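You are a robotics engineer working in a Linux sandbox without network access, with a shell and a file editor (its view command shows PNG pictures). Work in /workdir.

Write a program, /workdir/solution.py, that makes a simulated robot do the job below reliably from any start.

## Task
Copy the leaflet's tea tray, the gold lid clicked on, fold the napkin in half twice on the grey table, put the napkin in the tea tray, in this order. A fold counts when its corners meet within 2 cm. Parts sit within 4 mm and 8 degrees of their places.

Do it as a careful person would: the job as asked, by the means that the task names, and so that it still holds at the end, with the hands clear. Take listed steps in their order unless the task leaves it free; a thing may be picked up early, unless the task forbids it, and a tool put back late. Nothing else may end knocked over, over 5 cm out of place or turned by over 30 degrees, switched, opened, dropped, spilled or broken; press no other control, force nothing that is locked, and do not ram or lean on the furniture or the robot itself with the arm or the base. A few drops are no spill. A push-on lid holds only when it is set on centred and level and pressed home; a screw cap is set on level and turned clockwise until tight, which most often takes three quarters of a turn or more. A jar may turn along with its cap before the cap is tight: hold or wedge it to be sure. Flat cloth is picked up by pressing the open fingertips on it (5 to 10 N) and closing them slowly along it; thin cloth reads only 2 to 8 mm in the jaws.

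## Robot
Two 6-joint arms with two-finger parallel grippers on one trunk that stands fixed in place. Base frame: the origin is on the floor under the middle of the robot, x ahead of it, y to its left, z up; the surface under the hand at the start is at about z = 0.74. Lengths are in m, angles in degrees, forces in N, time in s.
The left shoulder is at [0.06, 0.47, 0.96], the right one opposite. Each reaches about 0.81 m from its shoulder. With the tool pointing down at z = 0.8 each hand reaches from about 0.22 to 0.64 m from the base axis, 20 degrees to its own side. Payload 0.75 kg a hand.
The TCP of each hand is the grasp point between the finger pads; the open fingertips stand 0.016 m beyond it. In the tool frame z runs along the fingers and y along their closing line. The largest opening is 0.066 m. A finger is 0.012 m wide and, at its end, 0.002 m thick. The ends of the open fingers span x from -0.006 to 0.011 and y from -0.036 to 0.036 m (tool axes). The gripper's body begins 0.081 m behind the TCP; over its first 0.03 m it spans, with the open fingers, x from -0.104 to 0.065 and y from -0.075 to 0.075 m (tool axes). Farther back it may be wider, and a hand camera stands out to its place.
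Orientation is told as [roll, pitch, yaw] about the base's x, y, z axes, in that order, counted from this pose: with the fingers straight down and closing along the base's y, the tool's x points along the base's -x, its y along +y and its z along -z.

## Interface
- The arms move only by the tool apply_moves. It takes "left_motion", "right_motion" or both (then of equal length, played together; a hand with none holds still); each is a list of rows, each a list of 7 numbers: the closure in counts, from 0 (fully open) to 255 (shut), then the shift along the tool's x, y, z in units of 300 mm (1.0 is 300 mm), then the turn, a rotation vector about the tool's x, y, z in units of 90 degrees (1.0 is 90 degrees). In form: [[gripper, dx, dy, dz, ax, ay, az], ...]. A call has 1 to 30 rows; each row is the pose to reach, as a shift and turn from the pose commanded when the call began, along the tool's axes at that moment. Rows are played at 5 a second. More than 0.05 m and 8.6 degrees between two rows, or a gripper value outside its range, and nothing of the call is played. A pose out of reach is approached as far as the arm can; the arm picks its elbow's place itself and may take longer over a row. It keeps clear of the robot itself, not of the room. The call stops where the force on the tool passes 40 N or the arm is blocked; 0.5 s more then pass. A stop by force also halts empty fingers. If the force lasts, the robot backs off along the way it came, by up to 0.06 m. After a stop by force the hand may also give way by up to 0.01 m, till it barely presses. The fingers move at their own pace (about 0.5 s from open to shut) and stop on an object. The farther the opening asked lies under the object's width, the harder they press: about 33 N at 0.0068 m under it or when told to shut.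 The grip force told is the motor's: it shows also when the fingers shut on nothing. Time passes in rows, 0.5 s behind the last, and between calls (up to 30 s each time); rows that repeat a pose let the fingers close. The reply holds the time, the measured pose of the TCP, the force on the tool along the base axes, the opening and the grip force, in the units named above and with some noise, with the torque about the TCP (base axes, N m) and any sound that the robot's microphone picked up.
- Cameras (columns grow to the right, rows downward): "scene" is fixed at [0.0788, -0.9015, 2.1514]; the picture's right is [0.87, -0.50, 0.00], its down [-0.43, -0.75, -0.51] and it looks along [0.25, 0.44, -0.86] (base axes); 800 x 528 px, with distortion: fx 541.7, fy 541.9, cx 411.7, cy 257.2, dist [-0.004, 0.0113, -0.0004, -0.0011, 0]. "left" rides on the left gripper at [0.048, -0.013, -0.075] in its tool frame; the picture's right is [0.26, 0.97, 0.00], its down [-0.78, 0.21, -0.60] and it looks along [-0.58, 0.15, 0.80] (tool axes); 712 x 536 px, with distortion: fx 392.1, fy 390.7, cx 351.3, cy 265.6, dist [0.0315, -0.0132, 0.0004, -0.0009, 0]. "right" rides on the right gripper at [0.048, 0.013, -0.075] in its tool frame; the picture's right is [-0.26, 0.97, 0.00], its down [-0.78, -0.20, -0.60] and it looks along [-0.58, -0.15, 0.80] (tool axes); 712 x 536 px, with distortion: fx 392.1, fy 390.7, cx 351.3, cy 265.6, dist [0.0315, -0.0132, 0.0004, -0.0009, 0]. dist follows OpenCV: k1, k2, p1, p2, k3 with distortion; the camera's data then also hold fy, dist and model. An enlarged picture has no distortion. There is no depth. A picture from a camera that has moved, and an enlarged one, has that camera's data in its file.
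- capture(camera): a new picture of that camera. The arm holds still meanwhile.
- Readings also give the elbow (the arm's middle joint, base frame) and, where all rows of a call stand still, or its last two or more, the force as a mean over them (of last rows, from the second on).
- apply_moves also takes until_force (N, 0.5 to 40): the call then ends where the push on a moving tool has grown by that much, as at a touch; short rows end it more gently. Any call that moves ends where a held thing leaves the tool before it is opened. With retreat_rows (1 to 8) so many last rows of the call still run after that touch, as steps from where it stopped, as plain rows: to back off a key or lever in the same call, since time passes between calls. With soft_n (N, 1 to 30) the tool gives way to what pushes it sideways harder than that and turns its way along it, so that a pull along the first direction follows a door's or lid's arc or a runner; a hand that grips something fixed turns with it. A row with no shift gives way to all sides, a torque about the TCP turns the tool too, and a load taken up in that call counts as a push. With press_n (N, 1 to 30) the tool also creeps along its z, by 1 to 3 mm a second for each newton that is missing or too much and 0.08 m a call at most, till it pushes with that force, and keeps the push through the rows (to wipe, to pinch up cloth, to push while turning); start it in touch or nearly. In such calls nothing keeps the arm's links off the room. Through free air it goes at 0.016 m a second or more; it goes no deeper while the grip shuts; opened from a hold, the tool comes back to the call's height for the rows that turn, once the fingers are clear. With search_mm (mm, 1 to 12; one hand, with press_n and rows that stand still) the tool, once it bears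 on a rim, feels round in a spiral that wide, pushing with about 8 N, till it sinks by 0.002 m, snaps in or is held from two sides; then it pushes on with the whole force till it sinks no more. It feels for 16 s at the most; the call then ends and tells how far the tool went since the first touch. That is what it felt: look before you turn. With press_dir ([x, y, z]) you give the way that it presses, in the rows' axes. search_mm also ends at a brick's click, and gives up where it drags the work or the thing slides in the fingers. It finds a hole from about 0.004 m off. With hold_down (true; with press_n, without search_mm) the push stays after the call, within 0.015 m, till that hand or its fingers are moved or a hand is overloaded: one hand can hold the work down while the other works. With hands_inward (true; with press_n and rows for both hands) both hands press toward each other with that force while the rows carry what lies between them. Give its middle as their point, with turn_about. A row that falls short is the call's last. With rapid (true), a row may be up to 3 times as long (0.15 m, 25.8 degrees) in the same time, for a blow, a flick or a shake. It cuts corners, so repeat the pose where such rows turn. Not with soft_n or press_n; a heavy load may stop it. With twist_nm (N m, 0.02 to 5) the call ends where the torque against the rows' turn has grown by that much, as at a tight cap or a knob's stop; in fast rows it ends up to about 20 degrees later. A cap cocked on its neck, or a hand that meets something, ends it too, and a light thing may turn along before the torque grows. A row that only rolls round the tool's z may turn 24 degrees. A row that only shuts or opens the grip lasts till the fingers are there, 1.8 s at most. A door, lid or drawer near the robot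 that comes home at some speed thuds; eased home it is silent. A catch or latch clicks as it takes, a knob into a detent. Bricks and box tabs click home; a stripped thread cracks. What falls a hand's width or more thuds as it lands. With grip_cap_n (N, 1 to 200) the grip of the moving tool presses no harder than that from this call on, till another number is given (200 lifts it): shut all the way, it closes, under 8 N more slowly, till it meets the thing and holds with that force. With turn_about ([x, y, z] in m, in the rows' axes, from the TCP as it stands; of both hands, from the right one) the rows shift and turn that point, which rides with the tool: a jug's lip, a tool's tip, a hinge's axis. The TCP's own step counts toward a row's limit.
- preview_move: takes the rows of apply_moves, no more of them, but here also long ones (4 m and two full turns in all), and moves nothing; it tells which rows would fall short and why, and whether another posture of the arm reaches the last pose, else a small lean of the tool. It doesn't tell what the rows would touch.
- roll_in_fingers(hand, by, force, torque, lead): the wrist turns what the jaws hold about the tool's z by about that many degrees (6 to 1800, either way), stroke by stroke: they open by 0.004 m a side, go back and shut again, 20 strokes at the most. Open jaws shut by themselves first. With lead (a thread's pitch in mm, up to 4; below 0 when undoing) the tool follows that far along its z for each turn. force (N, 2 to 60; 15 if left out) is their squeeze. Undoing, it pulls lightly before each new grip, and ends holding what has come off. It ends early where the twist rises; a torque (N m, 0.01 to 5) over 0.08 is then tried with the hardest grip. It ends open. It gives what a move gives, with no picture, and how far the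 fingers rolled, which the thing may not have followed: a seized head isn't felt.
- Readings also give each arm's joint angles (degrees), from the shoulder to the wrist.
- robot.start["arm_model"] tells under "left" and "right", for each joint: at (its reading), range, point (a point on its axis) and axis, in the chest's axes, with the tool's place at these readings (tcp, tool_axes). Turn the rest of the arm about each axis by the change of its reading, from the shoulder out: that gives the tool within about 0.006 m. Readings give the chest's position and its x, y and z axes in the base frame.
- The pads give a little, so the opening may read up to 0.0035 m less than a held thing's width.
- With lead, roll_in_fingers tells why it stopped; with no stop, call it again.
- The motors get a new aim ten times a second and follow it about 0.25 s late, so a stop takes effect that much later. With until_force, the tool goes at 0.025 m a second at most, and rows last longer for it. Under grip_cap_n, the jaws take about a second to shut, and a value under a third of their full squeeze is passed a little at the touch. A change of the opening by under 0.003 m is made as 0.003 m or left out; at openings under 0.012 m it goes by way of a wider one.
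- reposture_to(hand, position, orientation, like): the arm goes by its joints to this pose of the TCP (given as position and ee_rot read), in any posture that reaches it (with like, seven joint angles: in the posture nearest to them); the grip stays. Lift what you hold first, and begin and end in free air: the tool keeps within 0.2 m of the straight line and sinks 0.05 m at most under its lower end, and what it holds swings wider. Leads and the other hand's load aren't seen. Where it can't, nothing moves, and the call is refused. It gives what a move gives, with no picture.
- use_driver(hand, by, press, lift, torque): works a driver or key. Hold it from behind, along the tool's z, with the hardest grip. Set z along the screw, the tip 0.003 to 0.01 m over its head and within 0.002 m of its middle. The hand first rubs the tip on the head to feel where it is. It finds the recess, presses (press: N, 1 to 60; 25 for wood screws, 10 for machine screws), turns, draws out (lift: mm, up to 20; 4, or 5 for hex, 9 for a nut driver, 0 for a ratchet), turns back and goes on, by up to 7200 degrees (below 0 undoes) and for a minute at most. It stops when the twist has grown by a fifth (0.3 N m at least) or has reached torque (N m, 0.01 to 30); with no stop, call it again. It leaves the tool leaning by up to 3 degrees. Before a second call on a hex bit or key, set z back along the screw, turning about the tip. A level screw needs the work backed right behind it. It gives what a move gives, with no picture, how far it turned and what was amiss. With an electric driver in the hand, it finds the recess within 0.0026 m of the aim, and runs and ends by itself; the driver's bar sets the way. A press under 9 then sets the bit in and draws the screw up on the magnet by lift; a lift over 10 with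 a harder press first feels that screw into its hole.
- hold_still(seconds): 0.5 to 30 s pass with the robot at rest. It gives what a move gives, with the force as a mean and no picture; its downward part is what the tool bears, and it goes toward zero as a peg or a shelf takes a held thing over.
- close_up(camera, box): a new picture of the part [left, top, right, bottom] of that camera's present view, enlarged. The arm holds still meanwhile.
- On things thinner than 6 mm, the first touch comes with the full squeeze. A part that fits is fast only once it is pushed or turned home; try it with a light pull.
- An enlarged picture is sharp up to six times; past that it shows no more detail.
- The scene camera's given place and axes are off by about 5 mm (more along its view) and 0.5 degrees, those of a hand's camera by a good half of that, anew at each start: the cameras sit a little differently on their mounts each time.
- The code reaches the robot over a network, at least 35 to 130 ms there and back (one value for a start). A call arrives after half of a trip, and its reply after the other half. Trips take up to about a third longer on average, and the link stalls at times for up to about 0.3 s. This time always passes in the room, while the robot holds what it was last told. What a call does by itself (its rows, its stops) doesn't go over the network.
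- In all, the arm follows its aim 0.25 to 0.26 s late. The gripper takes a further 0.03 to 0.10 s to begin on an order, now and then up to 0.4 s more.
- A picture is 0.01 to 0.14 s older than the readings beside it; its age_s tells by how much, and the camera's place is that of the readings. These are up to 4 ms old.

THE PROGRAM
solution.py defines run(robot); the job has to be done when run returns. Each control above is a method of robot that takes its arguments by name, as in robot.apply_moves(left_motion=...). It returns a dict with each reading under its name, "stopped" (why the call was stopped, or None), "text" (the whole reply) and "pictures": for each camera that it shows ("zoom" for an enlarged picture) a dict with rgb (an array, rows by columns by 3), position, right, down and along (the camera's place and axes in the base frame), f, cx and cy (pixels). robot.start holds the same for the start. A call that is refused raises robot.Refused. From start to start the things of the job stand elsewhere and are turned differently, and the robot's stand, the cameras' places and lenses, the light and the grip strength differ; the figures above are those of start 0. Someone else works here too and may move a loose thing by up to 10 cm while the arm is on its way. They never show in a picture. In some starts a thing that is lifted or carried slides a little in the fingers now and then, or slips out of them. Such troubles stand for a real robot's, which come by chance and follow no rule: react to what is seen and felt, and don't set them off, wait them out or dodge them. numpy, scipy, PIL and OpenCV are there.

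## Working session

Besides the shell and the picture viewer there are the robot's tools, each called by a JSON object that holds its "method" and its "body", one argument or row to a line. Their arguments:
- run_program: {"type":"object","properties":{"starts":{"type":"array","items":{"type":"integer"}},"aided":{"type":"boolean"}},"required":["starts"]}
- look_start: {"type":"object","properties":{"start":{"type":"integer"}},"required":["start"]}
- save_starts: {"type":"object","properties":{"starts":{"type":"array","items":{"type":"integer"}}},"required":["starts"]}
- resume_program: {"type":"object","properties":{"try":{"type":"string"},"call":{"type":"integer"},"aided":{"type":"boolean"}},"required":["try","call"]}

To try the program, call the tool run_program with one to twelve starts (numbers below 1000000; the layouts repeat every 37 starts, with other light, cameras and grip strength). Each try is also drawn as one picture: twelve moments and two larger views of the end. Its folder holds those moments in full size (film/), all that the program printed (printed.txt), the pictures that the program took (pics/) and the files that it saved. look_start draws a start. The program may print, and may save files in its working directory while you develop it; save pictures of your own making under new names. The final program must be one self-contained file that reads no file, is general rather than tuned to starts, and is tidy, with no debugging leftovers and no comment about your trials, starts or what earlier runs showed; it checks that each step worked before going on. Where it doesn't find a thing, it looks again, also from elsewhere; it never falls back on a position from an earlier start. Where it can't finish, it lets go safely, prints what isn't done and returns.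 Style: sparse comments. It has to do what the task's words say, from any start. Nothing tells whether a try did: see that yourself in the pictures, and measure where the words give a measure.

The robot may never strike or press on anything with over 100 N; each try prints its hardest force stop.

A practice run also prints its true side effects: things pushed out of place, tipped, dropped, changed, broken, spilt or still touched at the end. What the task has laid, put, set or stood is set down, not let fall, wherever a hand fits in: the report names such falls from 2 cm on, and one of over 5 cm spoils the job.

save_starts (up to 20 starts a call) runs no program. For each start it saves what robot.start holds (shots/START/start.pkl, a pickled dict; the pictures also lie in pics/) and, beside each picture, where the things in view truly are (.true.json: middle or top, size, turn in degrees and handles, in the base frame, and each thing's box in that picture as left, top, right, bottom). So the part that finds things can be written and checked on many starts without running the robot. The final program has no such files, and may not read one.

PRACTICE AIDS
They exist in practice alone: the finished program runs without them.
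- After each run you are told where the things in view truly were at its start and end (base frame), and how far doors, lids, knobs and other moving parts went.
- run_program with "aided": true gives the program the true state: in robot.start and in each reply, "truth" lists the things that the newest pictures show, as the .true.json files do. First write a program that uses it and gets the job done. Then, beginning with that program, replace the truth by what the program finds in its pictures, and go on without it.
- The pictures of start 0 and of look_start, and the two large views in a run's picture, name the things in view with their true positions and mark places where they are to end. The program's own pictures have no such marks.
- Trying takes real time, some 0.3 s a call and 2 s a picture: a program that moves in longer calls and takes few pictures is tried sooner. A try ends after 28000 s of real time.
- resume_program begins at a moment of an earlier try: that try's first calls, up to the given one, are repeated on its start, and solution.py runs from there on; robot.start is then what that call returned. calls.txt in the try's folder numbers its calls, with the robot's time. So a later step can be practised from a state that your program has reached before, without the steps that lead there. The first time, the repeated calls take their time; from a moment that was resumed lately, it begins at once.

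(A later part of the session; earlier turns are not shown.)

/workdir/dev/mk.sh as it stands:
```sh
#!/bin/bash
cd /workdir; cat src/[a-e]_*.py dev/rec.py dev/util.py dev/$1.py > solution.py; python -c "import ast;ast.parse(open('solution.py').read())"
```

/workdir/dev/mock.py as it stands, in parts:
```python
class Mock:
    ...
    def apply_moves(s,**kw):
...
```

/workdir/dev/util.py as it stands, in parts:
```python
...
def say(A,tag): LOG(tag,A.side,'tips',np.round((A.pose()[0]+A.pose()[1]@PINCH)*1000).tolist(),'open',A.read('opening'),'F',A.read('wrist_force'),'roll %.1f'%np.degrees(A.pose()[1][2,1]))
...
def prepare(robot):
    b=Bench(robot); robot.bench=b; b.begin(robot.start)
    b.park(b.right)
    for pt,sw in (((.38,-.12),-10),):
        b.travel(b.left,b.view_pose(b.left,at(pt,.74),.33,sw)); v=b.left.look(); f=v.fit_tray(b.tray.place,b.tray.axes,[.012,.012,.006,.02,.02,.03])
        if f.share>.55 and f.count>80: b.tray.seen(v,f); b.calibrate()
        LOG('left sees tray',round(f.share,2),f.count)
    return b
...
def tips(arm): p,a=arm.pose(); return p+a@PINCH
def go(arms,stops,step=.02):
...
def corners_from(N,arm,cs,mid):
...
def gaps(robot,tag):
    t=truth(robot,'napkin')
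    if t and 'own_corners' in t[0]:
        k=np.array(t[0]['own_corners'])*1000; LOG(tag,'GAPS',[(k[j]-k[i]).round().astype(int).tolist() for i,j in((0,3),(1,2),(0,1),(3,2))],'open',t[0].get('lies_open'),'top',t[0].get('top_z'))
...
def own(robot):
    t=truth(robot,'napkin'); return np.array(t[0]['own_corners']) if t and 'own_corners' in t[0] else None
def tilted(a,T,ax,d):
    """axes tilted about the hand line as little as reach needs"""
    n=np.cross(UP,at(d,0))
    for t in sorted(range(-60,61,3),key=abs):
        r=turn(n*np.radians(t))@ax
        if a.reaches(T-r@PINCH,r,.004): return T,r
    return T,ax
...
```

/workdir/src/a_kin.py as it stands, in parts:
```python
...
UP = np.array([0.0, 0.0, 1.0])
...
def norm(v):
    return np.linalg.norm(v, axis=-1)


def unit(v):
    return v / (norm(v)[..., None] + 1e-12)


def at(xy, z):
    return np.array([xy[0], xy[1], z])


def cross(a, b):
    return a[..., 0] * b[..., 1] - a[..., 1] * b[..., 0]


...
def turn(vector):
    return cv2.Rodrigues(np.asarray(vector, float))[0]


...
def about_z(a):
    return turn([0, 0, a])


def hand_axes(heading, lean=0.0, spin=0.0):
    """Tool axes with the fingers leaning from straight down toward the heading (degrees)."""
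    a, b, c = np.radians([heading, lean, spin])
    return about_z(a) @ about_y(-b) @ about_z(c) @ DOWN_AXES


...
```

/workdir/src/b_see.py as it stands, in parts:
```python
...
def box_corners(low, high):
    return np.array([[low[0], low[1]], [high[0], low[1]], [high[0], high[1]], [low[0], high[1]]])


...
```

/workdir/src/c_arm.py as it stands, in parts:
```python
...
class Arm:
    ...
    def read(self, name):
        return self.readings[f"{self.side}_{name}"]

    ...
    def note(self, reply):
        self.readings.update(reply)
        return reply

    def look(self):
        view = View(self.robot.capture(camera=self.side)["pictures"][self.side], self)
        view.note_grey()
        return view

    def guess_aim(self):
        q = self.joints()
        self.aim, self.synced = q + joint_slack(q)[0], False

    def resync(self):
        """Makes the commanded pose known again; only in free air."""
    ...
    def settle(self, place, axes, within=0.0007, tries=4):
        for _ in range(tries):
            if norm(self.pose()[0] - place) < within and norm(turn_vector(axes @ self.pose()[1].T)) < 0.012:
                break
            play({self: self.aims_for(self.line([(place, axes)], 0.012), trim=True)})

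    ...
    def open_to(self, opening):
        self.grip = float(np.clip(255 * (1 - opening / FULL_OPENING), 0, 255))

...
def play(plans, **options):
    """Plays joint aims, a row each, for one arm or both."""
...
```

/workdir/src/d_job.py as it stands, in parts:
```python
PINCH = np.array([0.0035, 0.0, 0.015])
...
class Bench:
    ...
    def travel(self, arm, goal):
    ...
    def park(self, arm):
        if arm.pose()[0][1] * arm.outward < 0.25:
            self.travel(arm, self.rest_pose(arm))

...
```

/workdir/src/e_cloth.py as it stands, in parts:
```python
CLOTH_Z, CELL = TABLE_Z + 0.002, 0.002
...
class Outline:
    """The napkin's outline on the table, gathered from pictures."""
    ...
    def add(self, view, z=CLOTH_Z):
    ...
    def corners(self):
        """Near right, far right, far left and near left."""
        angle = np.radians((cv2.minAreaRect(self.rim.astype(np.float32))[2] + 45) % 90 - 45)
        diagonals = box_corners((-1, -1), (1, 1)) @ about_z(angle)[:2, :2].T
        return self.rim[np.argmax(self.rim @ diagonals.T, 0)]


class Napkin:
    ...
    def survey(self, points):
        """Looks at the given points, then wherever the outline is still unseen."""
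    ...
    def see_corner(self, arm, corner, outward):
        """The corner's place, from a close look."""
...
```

View /workdir/dev/n014.jpg

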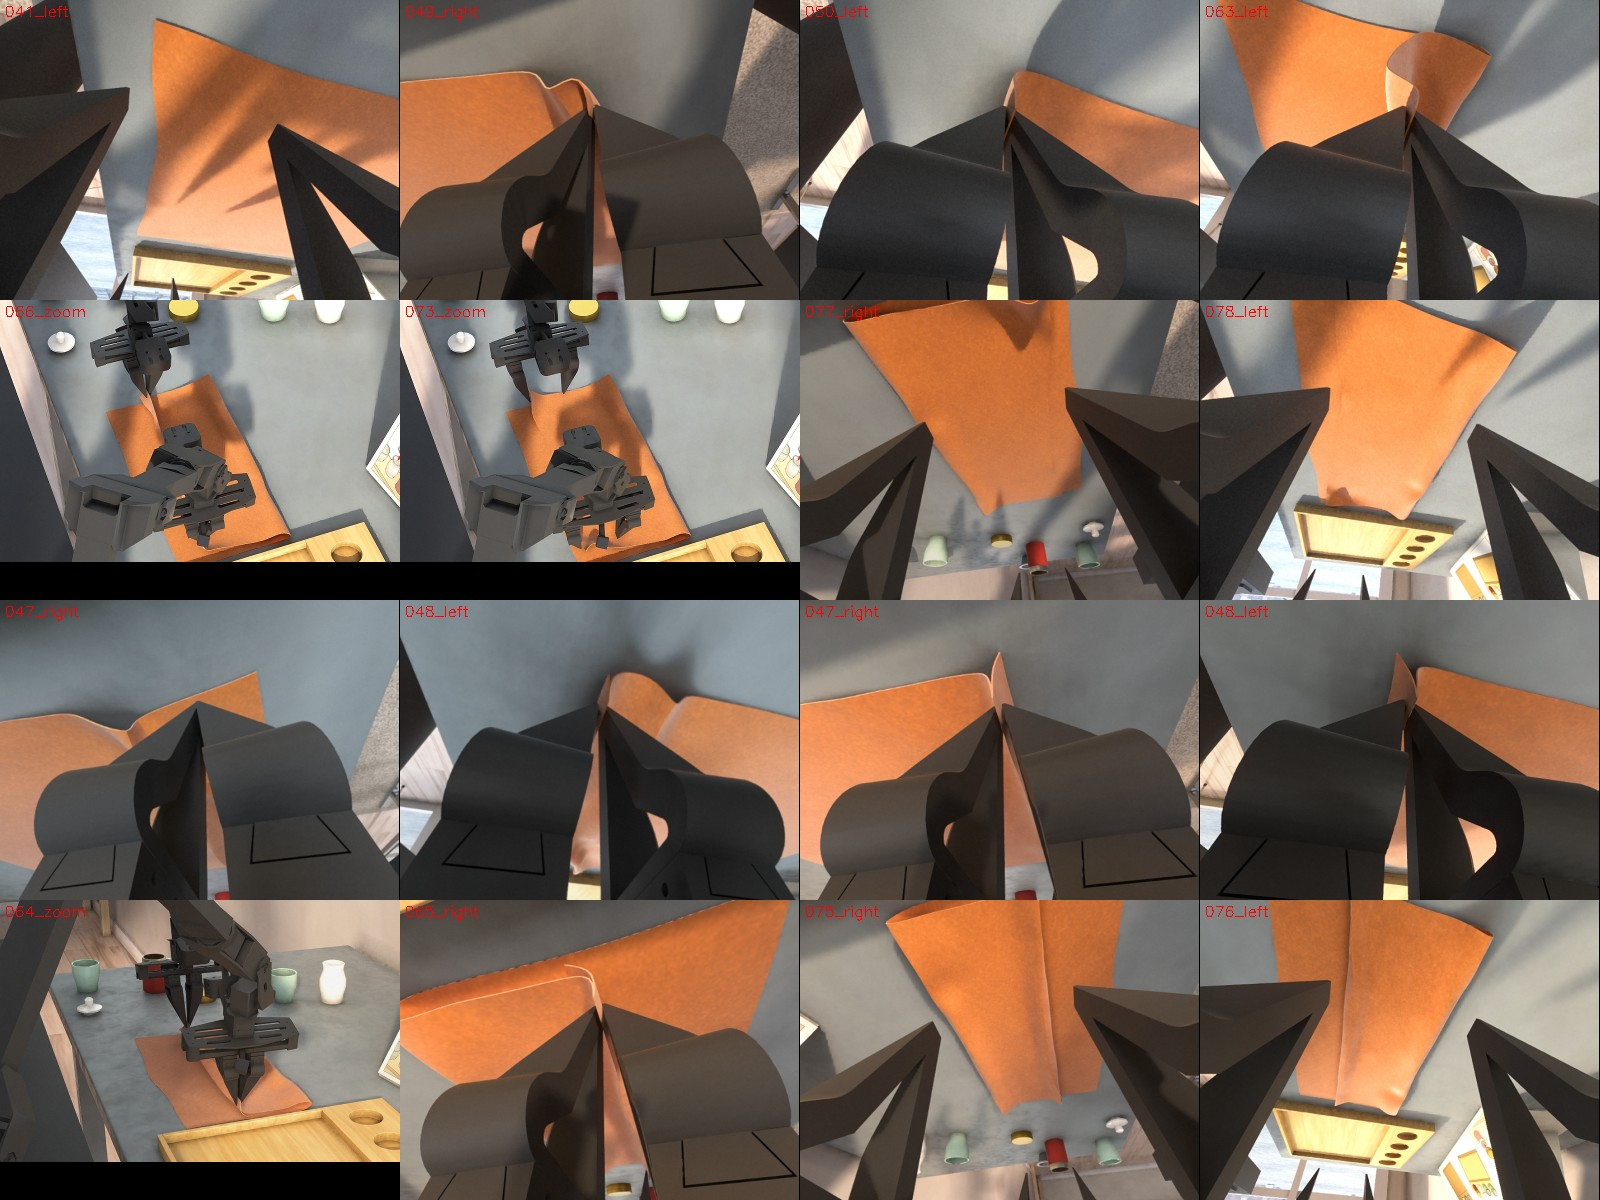

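```bash
cd /workdir; cat >> dev/util.py <<'E'
LEN=.343
def pinch3(robot,E,AX,d,e,roll,op,force,sh=.5,close=10,peek=False):
    arms=list(E); D=at(d,0); n=np.cross(UP,D)
    A={a:turn(-n*np.radians(roll))@AX[a] for a in arms}
    P={a:E[a]+d*(e+op/2) for a in arms}
    for a in arms: a.open_to(op)
    go(arms,[{a:(at(P[a],CLOTH_Z+.025),A[a]) for a in arms},{a:(at(P[a],CLOTH_Z+.011),A[a]) for a in arms}],.015)
    for a in arms: a.settle(at(P[a],CLOTH_Z+.010)-A[a]@PINCH,A[a],.0015,2)
    pd=unit(sum(A[a].T@-UP for a in arms)).round(3).tolist(); g0=arms[0].grip
    parts=[np.r_[[0]*7,np.linspace(0,1,close),1,1]] if not peek else [np.zeros(7),np.r_[0,0,np.linspace(0,.35,4),.35],np.r_[.35,.35,np.linspace(.35,.6,3),.6],np.r_[.6,.6,np.linspace(.6,1,4),1,1]]
    for ts in parts:
        rows={a.side+'_motion':[[float(g0+(255-g0)*t),*(A[a].T@D*op*sh*(t-ts[0])/.3).tolist(),0,0,0] for t in ts] for a in arms}
        r=arms[0].note(robot.apply_moves(**rows,press_n=force,press_dir=pd))
        if 'out of reach' in r['text']: LOG('   SHORT',[l for l in r['text'].split('\n') if 'out of reach' in l])
        if peek:
            for a in arms: a.look(); say(a,'peek')
    info={}
    for a in arms:
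        a.grip=255.; a.guess_aim(); info[a]='tips d %d z %d roll %.1f'%(1000*(tips(a)[:2]-E[a])@d,1000*tips(a)[2],np.degrees(np.arcsin(a.pose()[1][2,1]*np.sign(a.pose()[1][:,1]@D))))
    T={a:tips(a)[:2] for a in arms}
    go(arms,[{a:(at(T[a],CLOTH_Z+.02),AX[a]) for a in arms}],.008)
    for a in arms: a.resync()
    go(arms,[{a:(at(T[a],CLOTH_Z+.05),AX[a]) for a in arms}],.012)
    for a in arms:
        a.look(); k=own(robot); t=tips(a)
        rel=[] if k is None else [[int(1000*(c-t)@D),int(1000*(c-t)@n),int(1000*(c-t)[2])] for c in k if norm((c-t)[:2])<.08]
        LOG('PINCH',a.side,'e %.0f roll %.1f op %.0f F %.0f sh %.1f |'%(e*1000,roll,op*1000,force,sh),info[a],'| open',a.read('opening'),'corners',rel)
    return T
def put_back(arms,T,AX,d,back):
    go(arms,[{a:(at(T[a]-d*back,.753),AX[a]) for a in arms}],.012)
    for a in arms: a.open_to(.03)
    play({a:[a.aim] for a in arms})
    for a in arms: a.open_to(.066)
    play({a:[a.aim] for a in arms})
def zlay(robot,N,arms,off,AX,O,d,g,tag,side=.02,tilt=25):
    D=at(d,0); n=np.cross(UP,D)[:2]; hang=LEN-g; base={a:O+off[a]*n for a in arms}
    def pose(s,z,t=0): return {a:tilted(a,at(base[a]+s*d,.74+z),turn(-at(n,0)*np.radians(t))@AX[a],d) for a in arms}
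    def show(t,zoom=True):
        for a in arms: say(a,tag+t)
        if zoom: zoom_at(robot,at(O+.09*d,.8),.2)
        nap(robot,tag+t)
    go(arms,[pose(-.01,hang+.02)],.015); show(' hang')
    go(arms,[pose(.02,hang+.002),pose(.05,hang-.03),pose(LEN/2+.03,hang-LEN/2-.015)],.012)
    H=LEN/2-g
    go(arms,[pose(g+H*.75,H*.8),pose(g+H*.45,H*.58),pose(g+.035,.055)],.012)
    for _ in range(2):
        low={}
        for a in arms:
            s=np.sign(off[a]); want=base[a]+s*side*n
            o=Outline(N.bench); o.add(a.look()); near=o.rim[norm(o.rim-want)<.05]
            f=near[np.argmax(near@(s*n-d))] if len(near) else want
            un=bool(len(o.unseen) and np.any(norm(o.unseen-f)<.006))
            LOG('  low corner',a.side,(f*1000).round(),'off',((f-want)*1000).round(),'unseen',un); low[a]=f
        nap(robot,tag+' near')
        w=unit(low[arms[1]]-low[arms[0]])*np.sign(off[arms[1]]); m=(low[arms[0]]+low[arms[1]])/2
        base={a:m+off[a]*w for a in arms}
        if _==0: go(arms,[pose(g+.018,.035)],.01)
    go(arms,[pose(g+.003,.012,tilt)],.008)
    for a in arms: a.look()
    show(' laid',False)
    for w in (.012,.03):
        for a in arms: a.open_to(w)
        play({a:[a.aim] for a in arms})
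    for a in arms: a.look()
    nap(robot,tag+' opened')
    go(arms,[pose(g-.012,.016,tilt),pose(g-.02,.05,tilt)],.008)
    for a in arms: a.open_to(.066)
    go(arms,[pose(g+.01,.08)],.02)
    for a in arms: a.look()
    gaps(robot,tag+' done'); nap(robot,tag+' done')
E
cat > dev/t_e.py <<'E'
def main(robot):
    b=prepare(robot); N=Napkin(b); R,L=b.right,b.left
    rng=np.random.default_rng(int(abs(robot.start['left_position'][0]*1e4+robot.start['right_position'][1]*1e7))+1)
    c=N.survey([(.45,.1),(.45,-.1)]).corners(); LOG('corners',(c*1000).round().tolist()); nap(robot,'truth')
    u=unit(c[1]+c[2]-c[0]-c[3]); v=np.array([-u[1],u[0]]); hd=np.degrees(np.arctan2(u[1],u[0]))
    arms=[R,L]; S={R:1,L:-1}; C={R:c[0],L:c[3]}; E={}
    AX={a:hand_axes(hd+S[a]*90,12) for a in arms}
    b.park(L); b.park(R)
    for a in arms: a.open_to(.066); b.travel(a,(at(C[a]+.02*u+S[a]*.01*v,.80)-AX[a]@PINCH,AX[a])); a.resync()
    for k in range(8):
        if k: go(arms,[{a:(at(tips(a),.80),AX[a]) for a in arms},{a:(at(C[a]+.02*u+S[a]*.01*v,.80),AX[a]) for a in arms}],.025)
        for a in arms:
            f=N.see_corner(a,C[a],-u-S[a]*v); LOG('corner close',f is not None and ((f-C[a])*1000).round())
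            if f is not None: C[a]=f
            E[a]=C[a]+S[a]*.02*v
        op,roll,force,sh=(rng.choice([.024,.03,.036,.042]),rng.choice([1,3,5.]),rng.choice([4,7,10.]),rng.choice([-.5,0,.5])) if k<4 else (.03,2.5,7.,rng.choice([0,.5]))
        T=pinch3(robot,E,AX,u,-.004,roll,op,float(force),sh,peek=k==0)
        kk=own(robot); ok=min(a.read('opening') for a in arms)>.001
        if k>=3 and ok and (kk is None or (kk[:,2]>.79).sum()==2): break
        put_back(arms,{a:E[a] for a in arms},AX,u,-.012)
    else: return
    half=norm(T[L]-T[R])/2; y0=.125
    go(arms,[{a:(at(T[a],.74+.12),AX[a]) for a in arms}],.015)
    zlay(robot,N,arms,{R:-half,L:half},{a:hand_axes(S[a]*90,12) for a in arms},np.array([.295,y0]),np.array([1.,0]),.012,'fold 1')
    b.park(L); b.park(R); zoom_at(robot,(.39,y0,.75),.17)
    c=N.survey([(.39,y0-.08)]).corners(); LOG('corners',(c*1000).round().tolist())
    for k in range(4):
        op,roll,force,sh=rng.choice([.03,.036,.042,.05]),rng.choice([3,5.,7]),rng.choice([4,7,10.]),rng.choice([0,.5])
        v=unit(c[2]+c[3]-c[0]-c[1]); u=np.array([v[1],-v[0]]); hd=np.degrees(np.arctan2(u[1],u[0]))
        AX={L:hand_axes(hd,35),R:hand_axes(hd,5)}
        b.park(L); R.open_to(.066); b.travel(R,(at((c[0]+c[1])/2+.01*v-.03*u,.89)-hand_axes(hd,0)@PINCH,hand_axes(hd,0))); R.resync()
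        c[:2]=corners_from(N,R,c[:2],c.mean(0)); LOG('end',(c[:2]*1000).round().tolist())
        w=unit(c[1]-c[0]); E={L:c[0]+.02*w,R:c[1]-.025*w}
        for a in arms: a.open_to(op); b.travel(a,(at(E[a]+.015*v,.79)-AX[a]@PINCH,AX[a])); a.resync()
        L.look(); LOG('TWO LAYERS'); gaps(robot,'before')
        T=pinch3(robot,E,AX,v,-.005,roll,op,float(force),sh,peek=k==0); kk=own(robot)
        if kk is None or ((kk[:,2]>.77).sum()==2 and min(a.read('opening') for a in arms)>.001): break
        put_back(arms,E,AX,v,-.012)
        go(arms,[{a:(at(tips(a),.84),AX[a]) for a in arms}],.02)
    else: return
    g=.012; half=norm(T[L]-T[R])/2; m=(T[L]+T[R])/2; O=np.array([.31,.03]); hang=LEN-g
    stops=[]
    for t,z in ((0,.17),(0,hang-.03),(.25,hang+.02),(.5,hang+.02),(.75,hang+.02),(1,hang+.02)):
        r=about_z(-np.pi/2*t); mm=m+(O-m)*(t*.5+.5*z/hang)
        stops.append({a:tilted(a,at(mm,.74+z)+r@at(T[a]-m,0),r@AX[a],(r@at(v,0))[:2]) for a in arms})
    go(arms,stops,.015)
    zlay(robot,N,arms,{R:-half,L:half},{L:hand_axes(-90,35),R:hand_axes(-90,5)},O,np.array([1.,0]),g,'fold 2')
    b.park(R); b.park(L); zoom_at(robot,(.39,.03,.75),.12); N.survey([(.39,.03)]); gaps(robot,'end'); nap(robot,'end')
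E
cat > dev/m2.py <<'E'
# mock with a pinch that always holds, and a napkin that shrinks after each lay
exec(open('/workdir/dev/lab.py').read()); exec(open('/workdir/dev/mock.py').read()); exec(open('/workdir/dev/util.py').read()); exec(open('/workdir/dev/%s.py'%sys.argv[2]).read())
m=Mock(int(sys.argv[1])); t0=time.time()
def LOG(*a): print('[%d %.0f]'%(m.n,m.t),*a)
def zoom_at(*a): pass
def nap(*a): pass
_grip=m.grip
def grip(h,g): _grip(h,g); m.op[h]=max(m.op[h],.002)
m.grip=grip
_z=zlay
def zlay(robot,N,arms,off,AX,O,d,g,tag,**k):
    w=.1715 if '1' in tag else .086
    m.nap=np.c_[box_corners(O+[0,-w],O+[.1715,w]),[.741]*4]; _z(robot,N,arms,off,AX,O,d,g,tag,**k)
main(m)
E
python dev/m2.py 49 t_e 2>&1 | cut -c1-170 | tail -60
```

```text
[63 113] corner close [0. 0.]
[68 134] PINCH right e -4 roll 1.0 op 30 F 7 sh 0.0 | tips d 11 z 753 roll 1.0 | open 0.002 corners []
[69 134] PINCH left e -4 roll 1.0 op 30 F 7 sh 0.0 | tips d 10 z 752 roll 1.0 | open 0.002 corners []
[74 144] corner close [0. 0.]
[75 144] corner close [0. 0.]
[80 164] PINCH right e -4 roll 3.0 op 36 F 10 sh 0.5 | tips d 25 z 747 roll 2.7 | open 0.002 corners []
[81 164] PINCH left e -4 roll 3.0 op 36 F 10 sh 0.5 | tips d 24 z 750 roll 2.4 | open 0.002 corners []
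[83 177] fold 1 hang right tips [285.0, -29.0, 1091.0] open 0.002 F [0, 0, 0] roll 0.0
[83 177] fold 1 hang left tips [285.0, 279.0, 1091.0] open 0.002 F [0, 0, 0] roll -0.0
[86 198]   low corner right [294. -46.] off [-1.  3.] unseen True
[87 198]   low corner left [294. 296.] off [-1. -3.] unseen True
[89 201]   low corner right [294. -46.] off [0. 3.] unseen False
[90 201]   low corner left [294. 296.] off [ 0. -3.] unseen False
[90 201]    out of reach left [312. 279. 777.] 0.252 [-36.  13. 142. -13.   6.  68.]
[90 201]    out of reach left [309. 279. 773.] 0.241 [-38.  14. 144.  66.   1. -12.]
[90 201]    out of reach left [306. 279. 770.] 0.229 [-41.  14. 147. 141.   7. -88.]
[93 209] fold 1 laid right tips [309.0, -29.0, 752.0] open 0.002 F [0, 0, 0] roll -24.2
[93 209] fold 1 laid left tips [309.0, 279.0, 752.0] open 0.002 F [0, 0, 0] roll 24.2
[111 239] corners [[294.0, -46.0], [466.0, -46.0], [466.0, 296.0], [296.0, 296.0]]
[113 242]   corner None
[113 242]   corner [-4.  0.]
[113 242] end [[294.0, -46.0], [462.0, -46.0]]
[116 248] TWO LAYERS
[119 255] peek left tips [314.0, -30.0, 753.0] open 0.042 F [0, 0, 0] roll 7.0
[120 255] peek right tips [437.0, -30.0, 753.0] open 0.042 F [0, 0, 0] roll 6.9
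[122 259] peek left tips [314.0, -30.0, 753.0] open 0.027300000000000005 F [0, 0, 0] roll 7.0
[123 259] peek right tips [437.0, -30.0, 753.0] open 0.027300000000000005 F [0, 0, 0] roll 6.9
[125 262] peek left tips [314.0, -30.0, 753.0] open 0.016800000000000006 F [0, 0, 0] roll 7.0
[126 262] peek right tips [437.0, -30.0, 753.0] open 0.016800000000000006 F [0, 0, 0] roll 6.9
[128 267] peek left tips [314.0, -30.0, 753.0] open 0.002 F [0, 0, 0] roll 7.0
[129 267] peek right tips [437.0, -30.0, 753.0] open 0.002 F [0, 0, 0] roll 6.9
[132 275] PINCH left e -5 roll 7.0 op 42 F 4 sh 0.0 | tips d 15 z 753 roll 7.0 | open 0.002 corners []
[133 275] PINCH right e -5 roll 7.0 op 42 F 4 sh 0.0 | tips d 16 z 752 roll 7.0 | open 0.002 corners []
[136 298] fold 2 hang right tips [300.0, -31.0, 1091.0] open 0.002 F [0, 0, 0] roll 17.7
[136 298] fold 2 hang left tips [300.0, 92.0, 1091.0] open 0.002 F [0, 0, 0] roll 0.0
[139 318]   low corner right [310. -54.] off [ 0. -2.] unseen False
[140 318]   low corner left [308.  88.] off [ -2. -24.] unseen True
[142 322]   low corner right [310. -54.] off [ 0. 10.] unseen False
[143 322]   low corner left [308.  96.] off [-0. -2.] unseen True
[143 322]    out of reach right [327. -44. 777.] 0.487 [ 65.  42.  84. -24.  53. 171.]
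[143 322]    out of reach right [324. -44. 774.] 0.481 [ 67.  42.  86. -30.  52. 177.]
[143 322]    out of reach right [321. -44. 771.] 0.476 [  69.   42.   88.  -35.   51. -177.]
[143 322]    out of reach right [319. -43. 768.] 0.472 [  70.   43.   89.  -41.   50. -171.]
[143 322]    out of reach left [322.  87. 771.] 0.344 [ -51.   30.  122. -132.   13.  174.]
[143 322]    out of reach left [320.  88. 768.] 0.339 [ -53.   30.  123. -147.   14. -171.]
Traceback (most recent call last):
  File "/workdir/dev/m2.py", line 14, in <module>
    main(m)
    ~~~~^^^
  File "<string>", line 47, in main
  File "/workdir/dev/m2.py", line 13, in zlay
    m.nap=np.c_[box_corners(O+[0,-w],O+[.1715,w]),[.741]*4]; _z(robot,N,arms,off,AX,O,d,g,tag,**k)
                                                             ~~^^^^^^^^^^^^^^^^^^^^^^^^^^^^^^^^^^^
  File "<string>", line 154, in zlay
  File "<string>", line 36, in go
  File "/workdir/src/c_arm.py", line 165, in play
    reply = arms[0].note(arms[0].robot.apply_moves(**rows, **options))
                         ~~~~~~~~~~~~~~~~~~~~~~~~~^^^^^^^^^^^^^^^^^^^
  File "<string>", line 60, in apply_moves
Mock.Refused: row too far
```

```bash
cd /workdir; sed -i 's/tag,side=.02,tilt=25/tag,side=.02,tilt=0/' dev/util.py; python dev/m2.py 49 t_e 2>&1 | cut -c1-170 | grep -E "reach|Error|Refus|fold 2" | tail; dev/mk.sh t_e
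```

```text
[136 290] fold 2 hang right tips [300.0, -31.0, 1091.0] open 0.002 F [0, 0, 0] roll 17.7
[136 290] fold 2 hang left tips [300.0, 92.0, 1091.0] open 0.002 F [0, 0, 0] roll 0.0
[146 318] fold 2 laid right tips [325.0, -41.0, 752.0] open 0.002 F [0, 0, 0] roll 0.0
[146 318] fold 2 laid left tips [323.0, 83.0, 752.0] open 0.002 F [0, 0, 0] roll 0.0
```

{"method": "run_program", "body": {
  "starts": [49,86,123,160,197,234,271,12],
  "aided": true
}}

```text
start 49: the program ran to its end; ended at 229 s after 169 calls; force stops 0; side effects: tea napkin is still touched; picture: runs/017_start49/film.png
truly, at the start (base frame, m): small tea cup middle [0.302, 0.528, 0.767], turned -171.0 degrees; small tea cup middle [0.642, 0.343, 0.767], turned 64.0 degrees; honey pot middle [0.728, 0.306, 0.777], turned -121.0 degrees; honey pot lid middle [0.284, 0.393, 0.754], turned 155.0 degrees; tea caddy middle [0.428, 0.483, 0.773], turned 168.0 degrees; tea strainer middle [0.464, 0.576, 0.754], turned -94.0 degrees; caddy lid middle [0.5, 0.399, 0.748], turned -68.0 degrees; napkin middle [0.458, 0.088, 0.74], its own corners [[0.283, 0.267, 0.741], [0.283, -0.077, 0.741], [0.624, -0.084, 0.741], [0.625, 0.26, 0.741]], 100% lying open; grey table top [0.585, 0.06, 0.74], turned -90.0 degrees; tea tray top [0.396, -0.285, 0.746], turned -90.0 degrees; tea tray middle [0.44, -0.285, 0.749], turned -90.0 degrees
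truly, at the end (base frame, m): small tea cup middle [0.302, 0.528, 0.767], turned -171.0 degrees; small tea cup middle [0.642, 0.343, 0.767], turned 64.0 degrees; honey pot middle [0.728, 0.306, 0.777], turned -121.0 degrees; honey pot lid middle [0.284, 0.393, 0.754], turned 155.0 degrees; tea caddy middle [0.428, 0.483, 0.773], turned 168.0 degrees; tea strainer middle [0.464, 0.576, 0.754], turned -94.0 degrees; caddy lid middle [0.5, 0.399, 0.748], turned -68.0 degrees; napkin middle [0.41, 0.118, 0.741], its own corners [[0.225, 0.27, 0.759], [0.256, -0.054, 0.741], [0.595, -0.033, 0.741], [0.55, 0.308, 0.741]], 100% lying open; grey table top [0.585, 0.06, 0.74], turned -90.0 degrees; tea tray top [0.396, -0.285, 0.746], turned -90.0 degrees; tea tray middle [0.44, -0.285, 0.749], turned -90.0 degrees

start 86: the program ran to its end; ended at 225 s after 169 calls; force stops 0; side effects: tea napkin is still touched; picture: runs/017_start86/film.png
truly, at the start (base frame, m): small tea cup middle [0.302, 0.528, 0.767], turned -171.0 degrees; small tea cup middle [0.642, 0.343, 0.767], turned 64.0 degrees; honey pot middle [0.728, 0.306, 0.777], turned -121.0 degrees; honey pot lid middle [0.284, 0.393, 0.754], turned 155.0 degrees; tea caddy middle [0.428, 0.484, 0.773], turned 168.0 degrees; tea strainer middle [0.464, 0.576, 0.754], turned -94.0 degrees; caddy lid middle [0.5, 0.4, 0.748], turned -68.0 degrees; napkin middle [0.458, 0.088, 0.74], its own corners [[0.283, 0.267, 0.741], [0.283, -0.076, 0.741], [0.624, -0.083, 0.741], [0.624, 0.26, 0.741]], 100% lying open; grey table top [0.585, 0.06, 0.74], turned -90.0 degrees; tea tray top [0.397, -0.285, 0.746], turned -90.0 degrees; tea tray middle [0.44, -0.285, 0.749], turned -90.0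 degrees
truly, at the end (base frame, m): small tea cup middle [0.302, 0.528, 0.767], turned -171.0 degrees; small tea cup middle [0.642, 0.343, 0.767], turned 64.0 degrees; honey pot middle [0.728, 0.306, 0.777], turned -121.0 degrees; honey pot lid middle [0.284, 0.393, 0.754], turned 155.0 degrees; tea caddy middle [0.428, 0.484, 0.773], turned 168.0 degrees; tea strainer middle [0.464, 0.576, 0.754], turned -94.0 degrees; caddy lid middle [0.5, 0.4, 0.748], turned -68.0 degrees; napkin middle [0.406, 0.098, 0.742], its own corners [[0.286, 0.293, 0.743], [0.224, -0.034, 0.745], [0.545, -0.09, 0.741], [0.571, 0.252, 0.741]], 93% lying open; grey table top [0.585, 0.06, 0.74], turned -90.0 degrees; tea tray middle [0.44, -0.285, 0.749], turned -90.0 degrees

start 123: the program ran to its end; ended at 225 s after 179 calls; force stops 2, the hardest at 40 N; side effects: tea napkin is still touched; picture: runs/017_start123/film.png
truly, at the start (base frame, m): small tea cup middle [0.302, 0.528, 0.767], turned -171.0 degrees; small tea cup middle [0.642, 0.343, 0.767], turned 64.0 degrees; honey pot middle [0.728, 0.306, 0.777], turned -121.0 degrees; honey pot lid middle [0.284, 0.393, 0.754], turned 155.0 degrees; tea caddy middle [0.428, 0.483, 0.773], turned 168.0 degrees; tea strainer middle [0.464, 0.576, 0.754], turned -94.0 degrees; caddy lid middle [0.5, 0.399, 0.748], turned -68.0 degrees; napkin middle [0.458, 0.088, 0.74], its own corners [[0.283, 0.267, 0.741], [0.283, -0.077, 0.741], [0.624, -0.084, 0.741], [0.625, 0.26, 0.741]], 100% lying open; grey table top [0.585, 0.06, 0.74], turned -90.0 degrees; tea tray top [0.396, -0.285, 0.746], turned -90.0 degrees; tea tray middle [0.44, -0.285, 0.749], turned -90.0 degrees
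truly, at the end (base frame, m): small tea cup middle [0.302, 0.528, 0.767], turned -171.0 degrees; small tea cup middle [0.642, 0.343, 0.767], turned 64.0 degrees; honey pot middle [0.728, 0.306, 0.777], turned -121.0 degrees; honey pot lid middle [0.284, 0.393, 0.754], turned 155.0 degrees; tea caddy middle [0.428, 0.483, 0.773], turned 168.0 degrees; tea strainer middle [0.464, 0.576, 0.754], turned -94.0 degrees; caddy lid middle [0.5, 0.399, 0.748], turned -68.0 degrees; napkin middle [0.382, 0.126, 0.745], its own corners [[0.325, 0.266, 0.741], [0.327, 0.017, 0.753], [0.363, -0.031, 0.741], [0.365, 0.298, 0.741]], 41% lying open; grey table top [0.585, 0.06, 0.74], turned -90.0 degrees; tea tray top [0.396, -0.285, 0.746], turned -90.0 degrees; tea tray middle [0.44, -0.285, 0.749], turned -90.0 degrees; tea tray leaflet middle [0.783, -0.22, 0.873], turned -79.0 degrees
ravel(R,(at((c[0]+c[1])/2+.01*v-.03*u,.89)-hand_axes(hd,0)@PINCH,hand_axes(hd,0))); R.resync()
    ~~~~~~^^^
  File "solution.py", line 756, in park
    self.travel(arm, self.rest_pose(arm))
    ~~~~~~~~~~~^^^^^^^^^^^^^^^^^^^^^^^^^^
  File "solution.py", line 743, in travel
    raise Trouble(f"the {arm.side} arm was stopped on its way: {reply['stopped']}")
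<run_path>.Trouble: the left arm was stopped on its way: stopped in row 4 (left hand): the force on the tool passed its limit at 40 N (the readings are from after the stop) (hand on the other arm); the commanded pose is now the measured one

start 160: the program ran to its end; ended at 295 s after 208 calls; force stops 0; side effects: tea napkin is still touched; picture: runs/017_start160/film.png
truly, at the start (base frame, m): small tea cup middle [0.302, 0.528, 0.767], turned -171.0 degrees; small tea cup middle [0.642, 0.343, 0.767], turned 64.0 degrees; honey pot middle [0.728, 0.306, 0.777], turned -121.0 degrees; honey pot lid middle [0.284, 0.393, 0.754], turned 155.0 degrees; tea caddy middle [0.428, 0.484, 0.773], turned 168.0 degrees; tea strainer middle [0.464, 0.576, 0.754], turned -94.0 degrees; caddy lid middle [0.5, 0.4, 0.748], turned -68.0 degrees; napkin middle [0.458, 0.088, 0.74], its own corners [[0.283, 0.267, 0.741], [0.283, -0.076, 0.741], [0.624, -0.083, 0.741], [0.624, 0.26, 0.741]], 100% lying open; grey table top [0.585, 0.06, 0.74], turned -90.0 degrees; tea tray top [0.397, -0.285, 0.746], turned -90.0 degrees; tea tray middle [0.44, -0.285, 0.749], turned -90.0 degrees
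truly, at the end (base frame, m): small tea cup middle [0.302, 0.528, 0.767], turned -171.0 degrees; small tea cup middle [0.642, 0.343, 0.767], turned 64.0 degrees; honey pot middle [0.728, 0.306, 0.777], turned -121.0 degrees; honey pot lid middle [0.284, 0.393, 0.754], turned 155.0 degrees; tea caddy middle [0.428, 0.484, 0.773], turned 168.0 degrees; tea strainer middle [0.464, 0.576, 0.754], turned -94.0 degrees; caddy lid middle [0.5, 0.4, 0.748], turned -68.0 degrees; napkin middle [0.482, 0.025, 0.829], its own corners [[0.451, 0.064, 0.746], [0.491, 0.074, 0.954], [0.457, 0.048, 0.935], [0.378, 0.041, 0.742]], 17% lying open; grey table top [0.585, 0.06, 0.74], turned -90.0 degrees; tea tray top [0.397, -0.285, 0.746], turned -90.0 degrees; tea tray middle [0.44, -0.285, 0.749], turned -90.0 degrees; tea tray leaflet middle [0.783, -0.22, 0.873], turned -79.0 degrees
on.py", line 1228, in go
    return play({a:a.aims_for(poses[a]) for a in arms})
  File "solution.py", line 654, in play
    reply = arms[0].note(arms[0].robot.apply_moves(**rows, **options))
                         ~~~~~~~~~~~~~~~~~~~~~~~~~^^^^^^^^^^^^^^^^^^^
  File "solution.py", line 1176, in f
    r=getattr(s.r,name)(**kw); s.add(name,kw,r)
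    return self._answer()
           ~~~~~~~~~~~~^^
Refused: row 1 steps farther than a row can; nothing moved

start 197: the program ran to its end; ended at 215 s after 170 calls; force stops 0; side effects: tea napkin is still touched; picture: runs/017_start197/film.png
truly, at the start (base frame, m): small tea cup middle [0.302, 0.528, 0.767], turned -171.0 degrees; small tea cup middle [0.642, 0.343, 0.767], turned 64.0 degrees; honey pot middle [0.728, 0.306, 0.777], turned -121.0 degrees; honey pot lid middle [0.284, 0.393, 0.754], turned 155.0 degrees; tea caddy middle [0.428, 0.484, 0.773], turned 168.0 degrees; tea strainer middle [0.464, 0.576, 0.754], turned -94.0 degrees; caddy lid middle [0.5, 0.4, 0.748], turned -68.0 degrees; napkin middle [0.458, 0.088, 0.74], its own corners [[0.283, 0.267, 0.741], [0.283, -0.076, 0.741], [0.624, -0.083, 0.741], [0.624, 0.26, 0.741]], 100% lying open; grey table top [0.585, 0.06, 0.74], turned -90.0 degrees; tea tray top [0.397, -0.285, 0.746], turned -90.0 degrees; tea tray middle [0.44, -0.285, 0.749], turned -90.0 degrees
truly, at the end (base frame, m): small tea cup middle [0.302, 0.528, 0.767], turned -171.0 degrees; small tea cup middle [0.642, 0.343, 0.767], turned 64.0 degrees; honey pot middle [0.728, 0.306, 0.777], turned -121.0 degrees; honey pot lid middle [0.284, 0.393, 0.754], turned 155.0 degrees; tea caddy middle [0.428, 0.484, 0.773], turned 168.0 degrees; tea strainer middle [0.464, 0.576, 0.754], turned -94.0 degrees; caddy lid middle [0.5, 0.4, 0.748], turned -68.0 degrees; napkin middle [0.392, 0.084, 0.741], its own corners [[0.229, 0.257, 0.725], [0.252, -0.076, 0.745], [0.552, -0.086, 0.741], [0.551, 0.257, 0.741]], 97% lying open; grey table top [0.585, 0.06, 0.74], turned -90.0 degrees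; tea tray top [0.397, -0.285, 0.746], turned -90.0 degrees; tea tray middle [0.44, -0.285, 0.749], turned -90.0 degrees

start 234: the program ran to its end; ended at 204 s after 168 calls; force stops 0; side effects: tea napkin is still touched; picture: runs/017_start234/film.png
truly, at the start (base frame, m): small tea cup middle [0.302, 0.528, 0.767], turned -171.0 degrees; small tea cup middle [0.642, 0.343, 0.767], turned 64.0 degrees; honey pot middle [0.728, 0.306, 0.777], turned -121.0 degrees; honey pot lid middle [0.284, 0.393, 0.754], turned 155.0 degrees; tea caddy middle [0.428, 0.483, 0.773], turned 168.0 degrees; tea strainer middle [0.464, 0.576, 0.754], turned -94.0 degrees; caddy lid middle [0.5, 0.399, 0.748], turned -68.0 degrees; napkin middle [0.458, 0.088, 0.74], its own corners [[0.283, 0.267, 0.741], [0.283, -0.077, 0.741], [0.624, -0.084, 0.741], [0.625, 0.26, 0.741]], 100% lying open; grey table top [0.585, 0.06, 0.74], turned -90.0 degrees; tea tray top [0.396, -0.285, 0.746], turned -90.0 degrees; tea tray middle [0.44, -0.285, 0.749], turned -90.0 degrees
truly, at the end (base frame, m): small tea cup middle [0.302, 0.528, 0.767], turned -171.0 degrees; small tea cup middle [0.642, 0.343, 0.767], turned 64.0 degrees; honey pot middle [0.728, 0.306, 0.777], turned -121.0 degrees; honey pot lid middle [0.284, 0.393, 0.754], turned 155.0 degrees; tea caddy middle [0.428, 0.483, 0.773], turned 168.0 degrees; tea strainer middle [0.464, 0.576, 0.754], turned -94.0 degrees; caddy lid middle [0.5, 0.399, 0.748], turned -68.0 degrees; napkin middle [0.343, 0.05, 0.74], its own corners [[0.232, 0.235, 0.694], [0.278, -0.054, 0.74], [0.464, -0.135, 0.741], [0.519, 0.196, 0.741]], 83% lying open; grey table top [0.585, 0.06, 0.74], turned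 -90.0 degrees; tea tray top [0.396, -0.285, 0.746], turned -90.0 degrees; tea tray middle [0.44, -0.285, 0.749], turned -90.0 degrees

start 271: the program ran to its end; ended at 316 s after 237 calls; force stops 0; side effects: none; picture: runs/017_start271/film.png
truly, at the start (base frame, m): small tea cup middle [0.302, 0.528, 0.767], turned -171.0 degrees; small tea cup middle [0.642, 0.343, 0.767], turned 64.0 degrees; honey pot middle [0.728, 0.306, 0.777], turned -121.0 degrees; honey pot lid middle [0.284, 0.393, 0.754], turned 155.0 degrees; tea caddy middle [0.428, 0.483, 0.773], turned 168.0 degrees; tea strainer middle [0.464, 0.576, 0.754], turned -94.0 degrees; caddy lid middle [0.5, 0.399, 0.748], turned -68.0 degrees; napkin middle [0.458, 0.088, 0.74], its own corners [[0.283, 0.267, 0.741], [0.283, -0.077, 0.741], [0.624, -0.084, 0.741], [0.625, 0.26, 0.741]], 100% lying open; grey table top [0.585, 0.06, 0.74], turned -90.0 degrees; tea tray top [0.396, -0.285, 0.746], turned -90.0 degrees; tea tray middle [0.44, -0.285, 0.749], turned -90.0 degrees
truly, at the end (base frame, m): small tea cup middle [0.302, 0.528, 0.767], turned -171.0 degrees; small tea cup middle [0.642, 0.343, 0.767], turned 64.0 degrees; honey pot middle [0.728, 0.306, 0.777], turned -121.0 degrees; honey pot lid middle [0.284, 0.393, 0.754], turned 155.0 degrees; tea caddy middle [0.428, 0.483, 0.773], turned 168.0 degrees; tea strainer middle [0.464, 0.576, 0.754], turned -94.0 degrees; caddy lid middle [0.5, 0.399, 0.748], turned -68.0 degrees; napkin middle [0.389, 0.1, 0.743], its own corners [[0.274, 0.267, 0.742], [0.294, -0.062, 0.744], [0.333, -0.055, 0.741], [0.368, 0.28, 0.741]], 58% lying open; grey table top [0.585, 0.06, 0.74], turned -90.0 degrees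; tea tray middle [0.44, -0.285, 0.749], turned -90.0 degrees; tea tray leaflet middle [0.783, -0.22, 0.873], turned -79.0 degrees

start 12: the program ran to its end; ended at 299 s after 222 calls; force stops 0; side effects: none; picture: runs/017_start12/film.png
truly, at the start (base frame, m): small tea cup middle [0.302, 0.528, 0.767], turned -171.0 degrees; small tea cup middle [0.642, 0.343, 0.767], turned 64.0 degrees; honey pot middle [0.728, 0.306, 0.777], turned -121.0 degrees; honey pot lid middle [0.284, 0.393, 0.754], turned 155.0 degrees; tea caddy middle [0.428, 0.483, 0.773], turned 168.0 degrees; tea strainer middle [0.464, 0.576, 0.754], turned -94.0 degrees; caddy lid middle [0.5, 0.399, 0.748], turned -68.0 degrees; napkin middle [0.458, 0.088, 0.74], its own corners [[0.283, 0.267, 0.741], [0.283, -0.077, 0.741], [0.624, -0.084, 0.741], [0.625, 0.26, 0.741]], 100% lying open; grey table top [0.585, 0.06, 0.74], turned -90.0 degrees; tea tray top [0.396, -0.285, 0.746], turned -90.0 degrees; tea tray middle [0.44, -0.285, 0.749], turned -90.0 degrees
truly, at the end (base frame, m): small tea cup middle [0.302, 0.528, 0.767], turned -171.0 degrees; small tea cup middle [0.642, 0.343, 0.767], turned 64.0 degrees; honey pot middle [0.728, 0.306, 0.777], turned -121.0 degrees; honey pot lid middle [0.284, 0.393, 0.754], turned 155.0 degrees; tea caddy middle [0.428, 0.483, 0.773], turned 168.0 degrees; tea strainer middle [0.464, 0.576, 0.754], turned -94.0 degrees; caddy lid middle [0.5, 0.399, 0.748], turned -68.0 degrees; napkin middle [0.412, 0.039, 0.753], its own corners [[0.356, 0.156, 0.741], [0.455, 0.115, 0.741], [0.437, 0.118, 0.743], [0.28, 0.043, 0.741]], 27% lying open; grey table top [0.585, 0.06, 0.74], turned -90.0 degrees;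 tea tray top [0.396, -0.285, 0.746], turned -90.0 degrees; tea tray middle [0.44, -0.285, 0.749], turned -90.0 degrees; tea tray leaflet middle [0.783, -0.22, 0.873], turned -79.0 degrees
on.py", line 1228, in go
    return play({a:a.aims_for(poses[a]) for a in arms})
  File "solution.py", line 654, in play
    reply = arms[0].note(arms[0].robot.apply_moves(**rows, **options))
                         ~~~~~~~~~~~~~~~~~~~~~~~~~^^^^^^^^^^^^^^^^^^^
  File "solution.py", line 1176, in f
    r=getattr(s.r,name)(**kw); s.add(name,kw,r)
    return self._answer()
           ~~~~~~~~~~~~^^
Refused: row 1 steps farther than a row can; nothing moved
```

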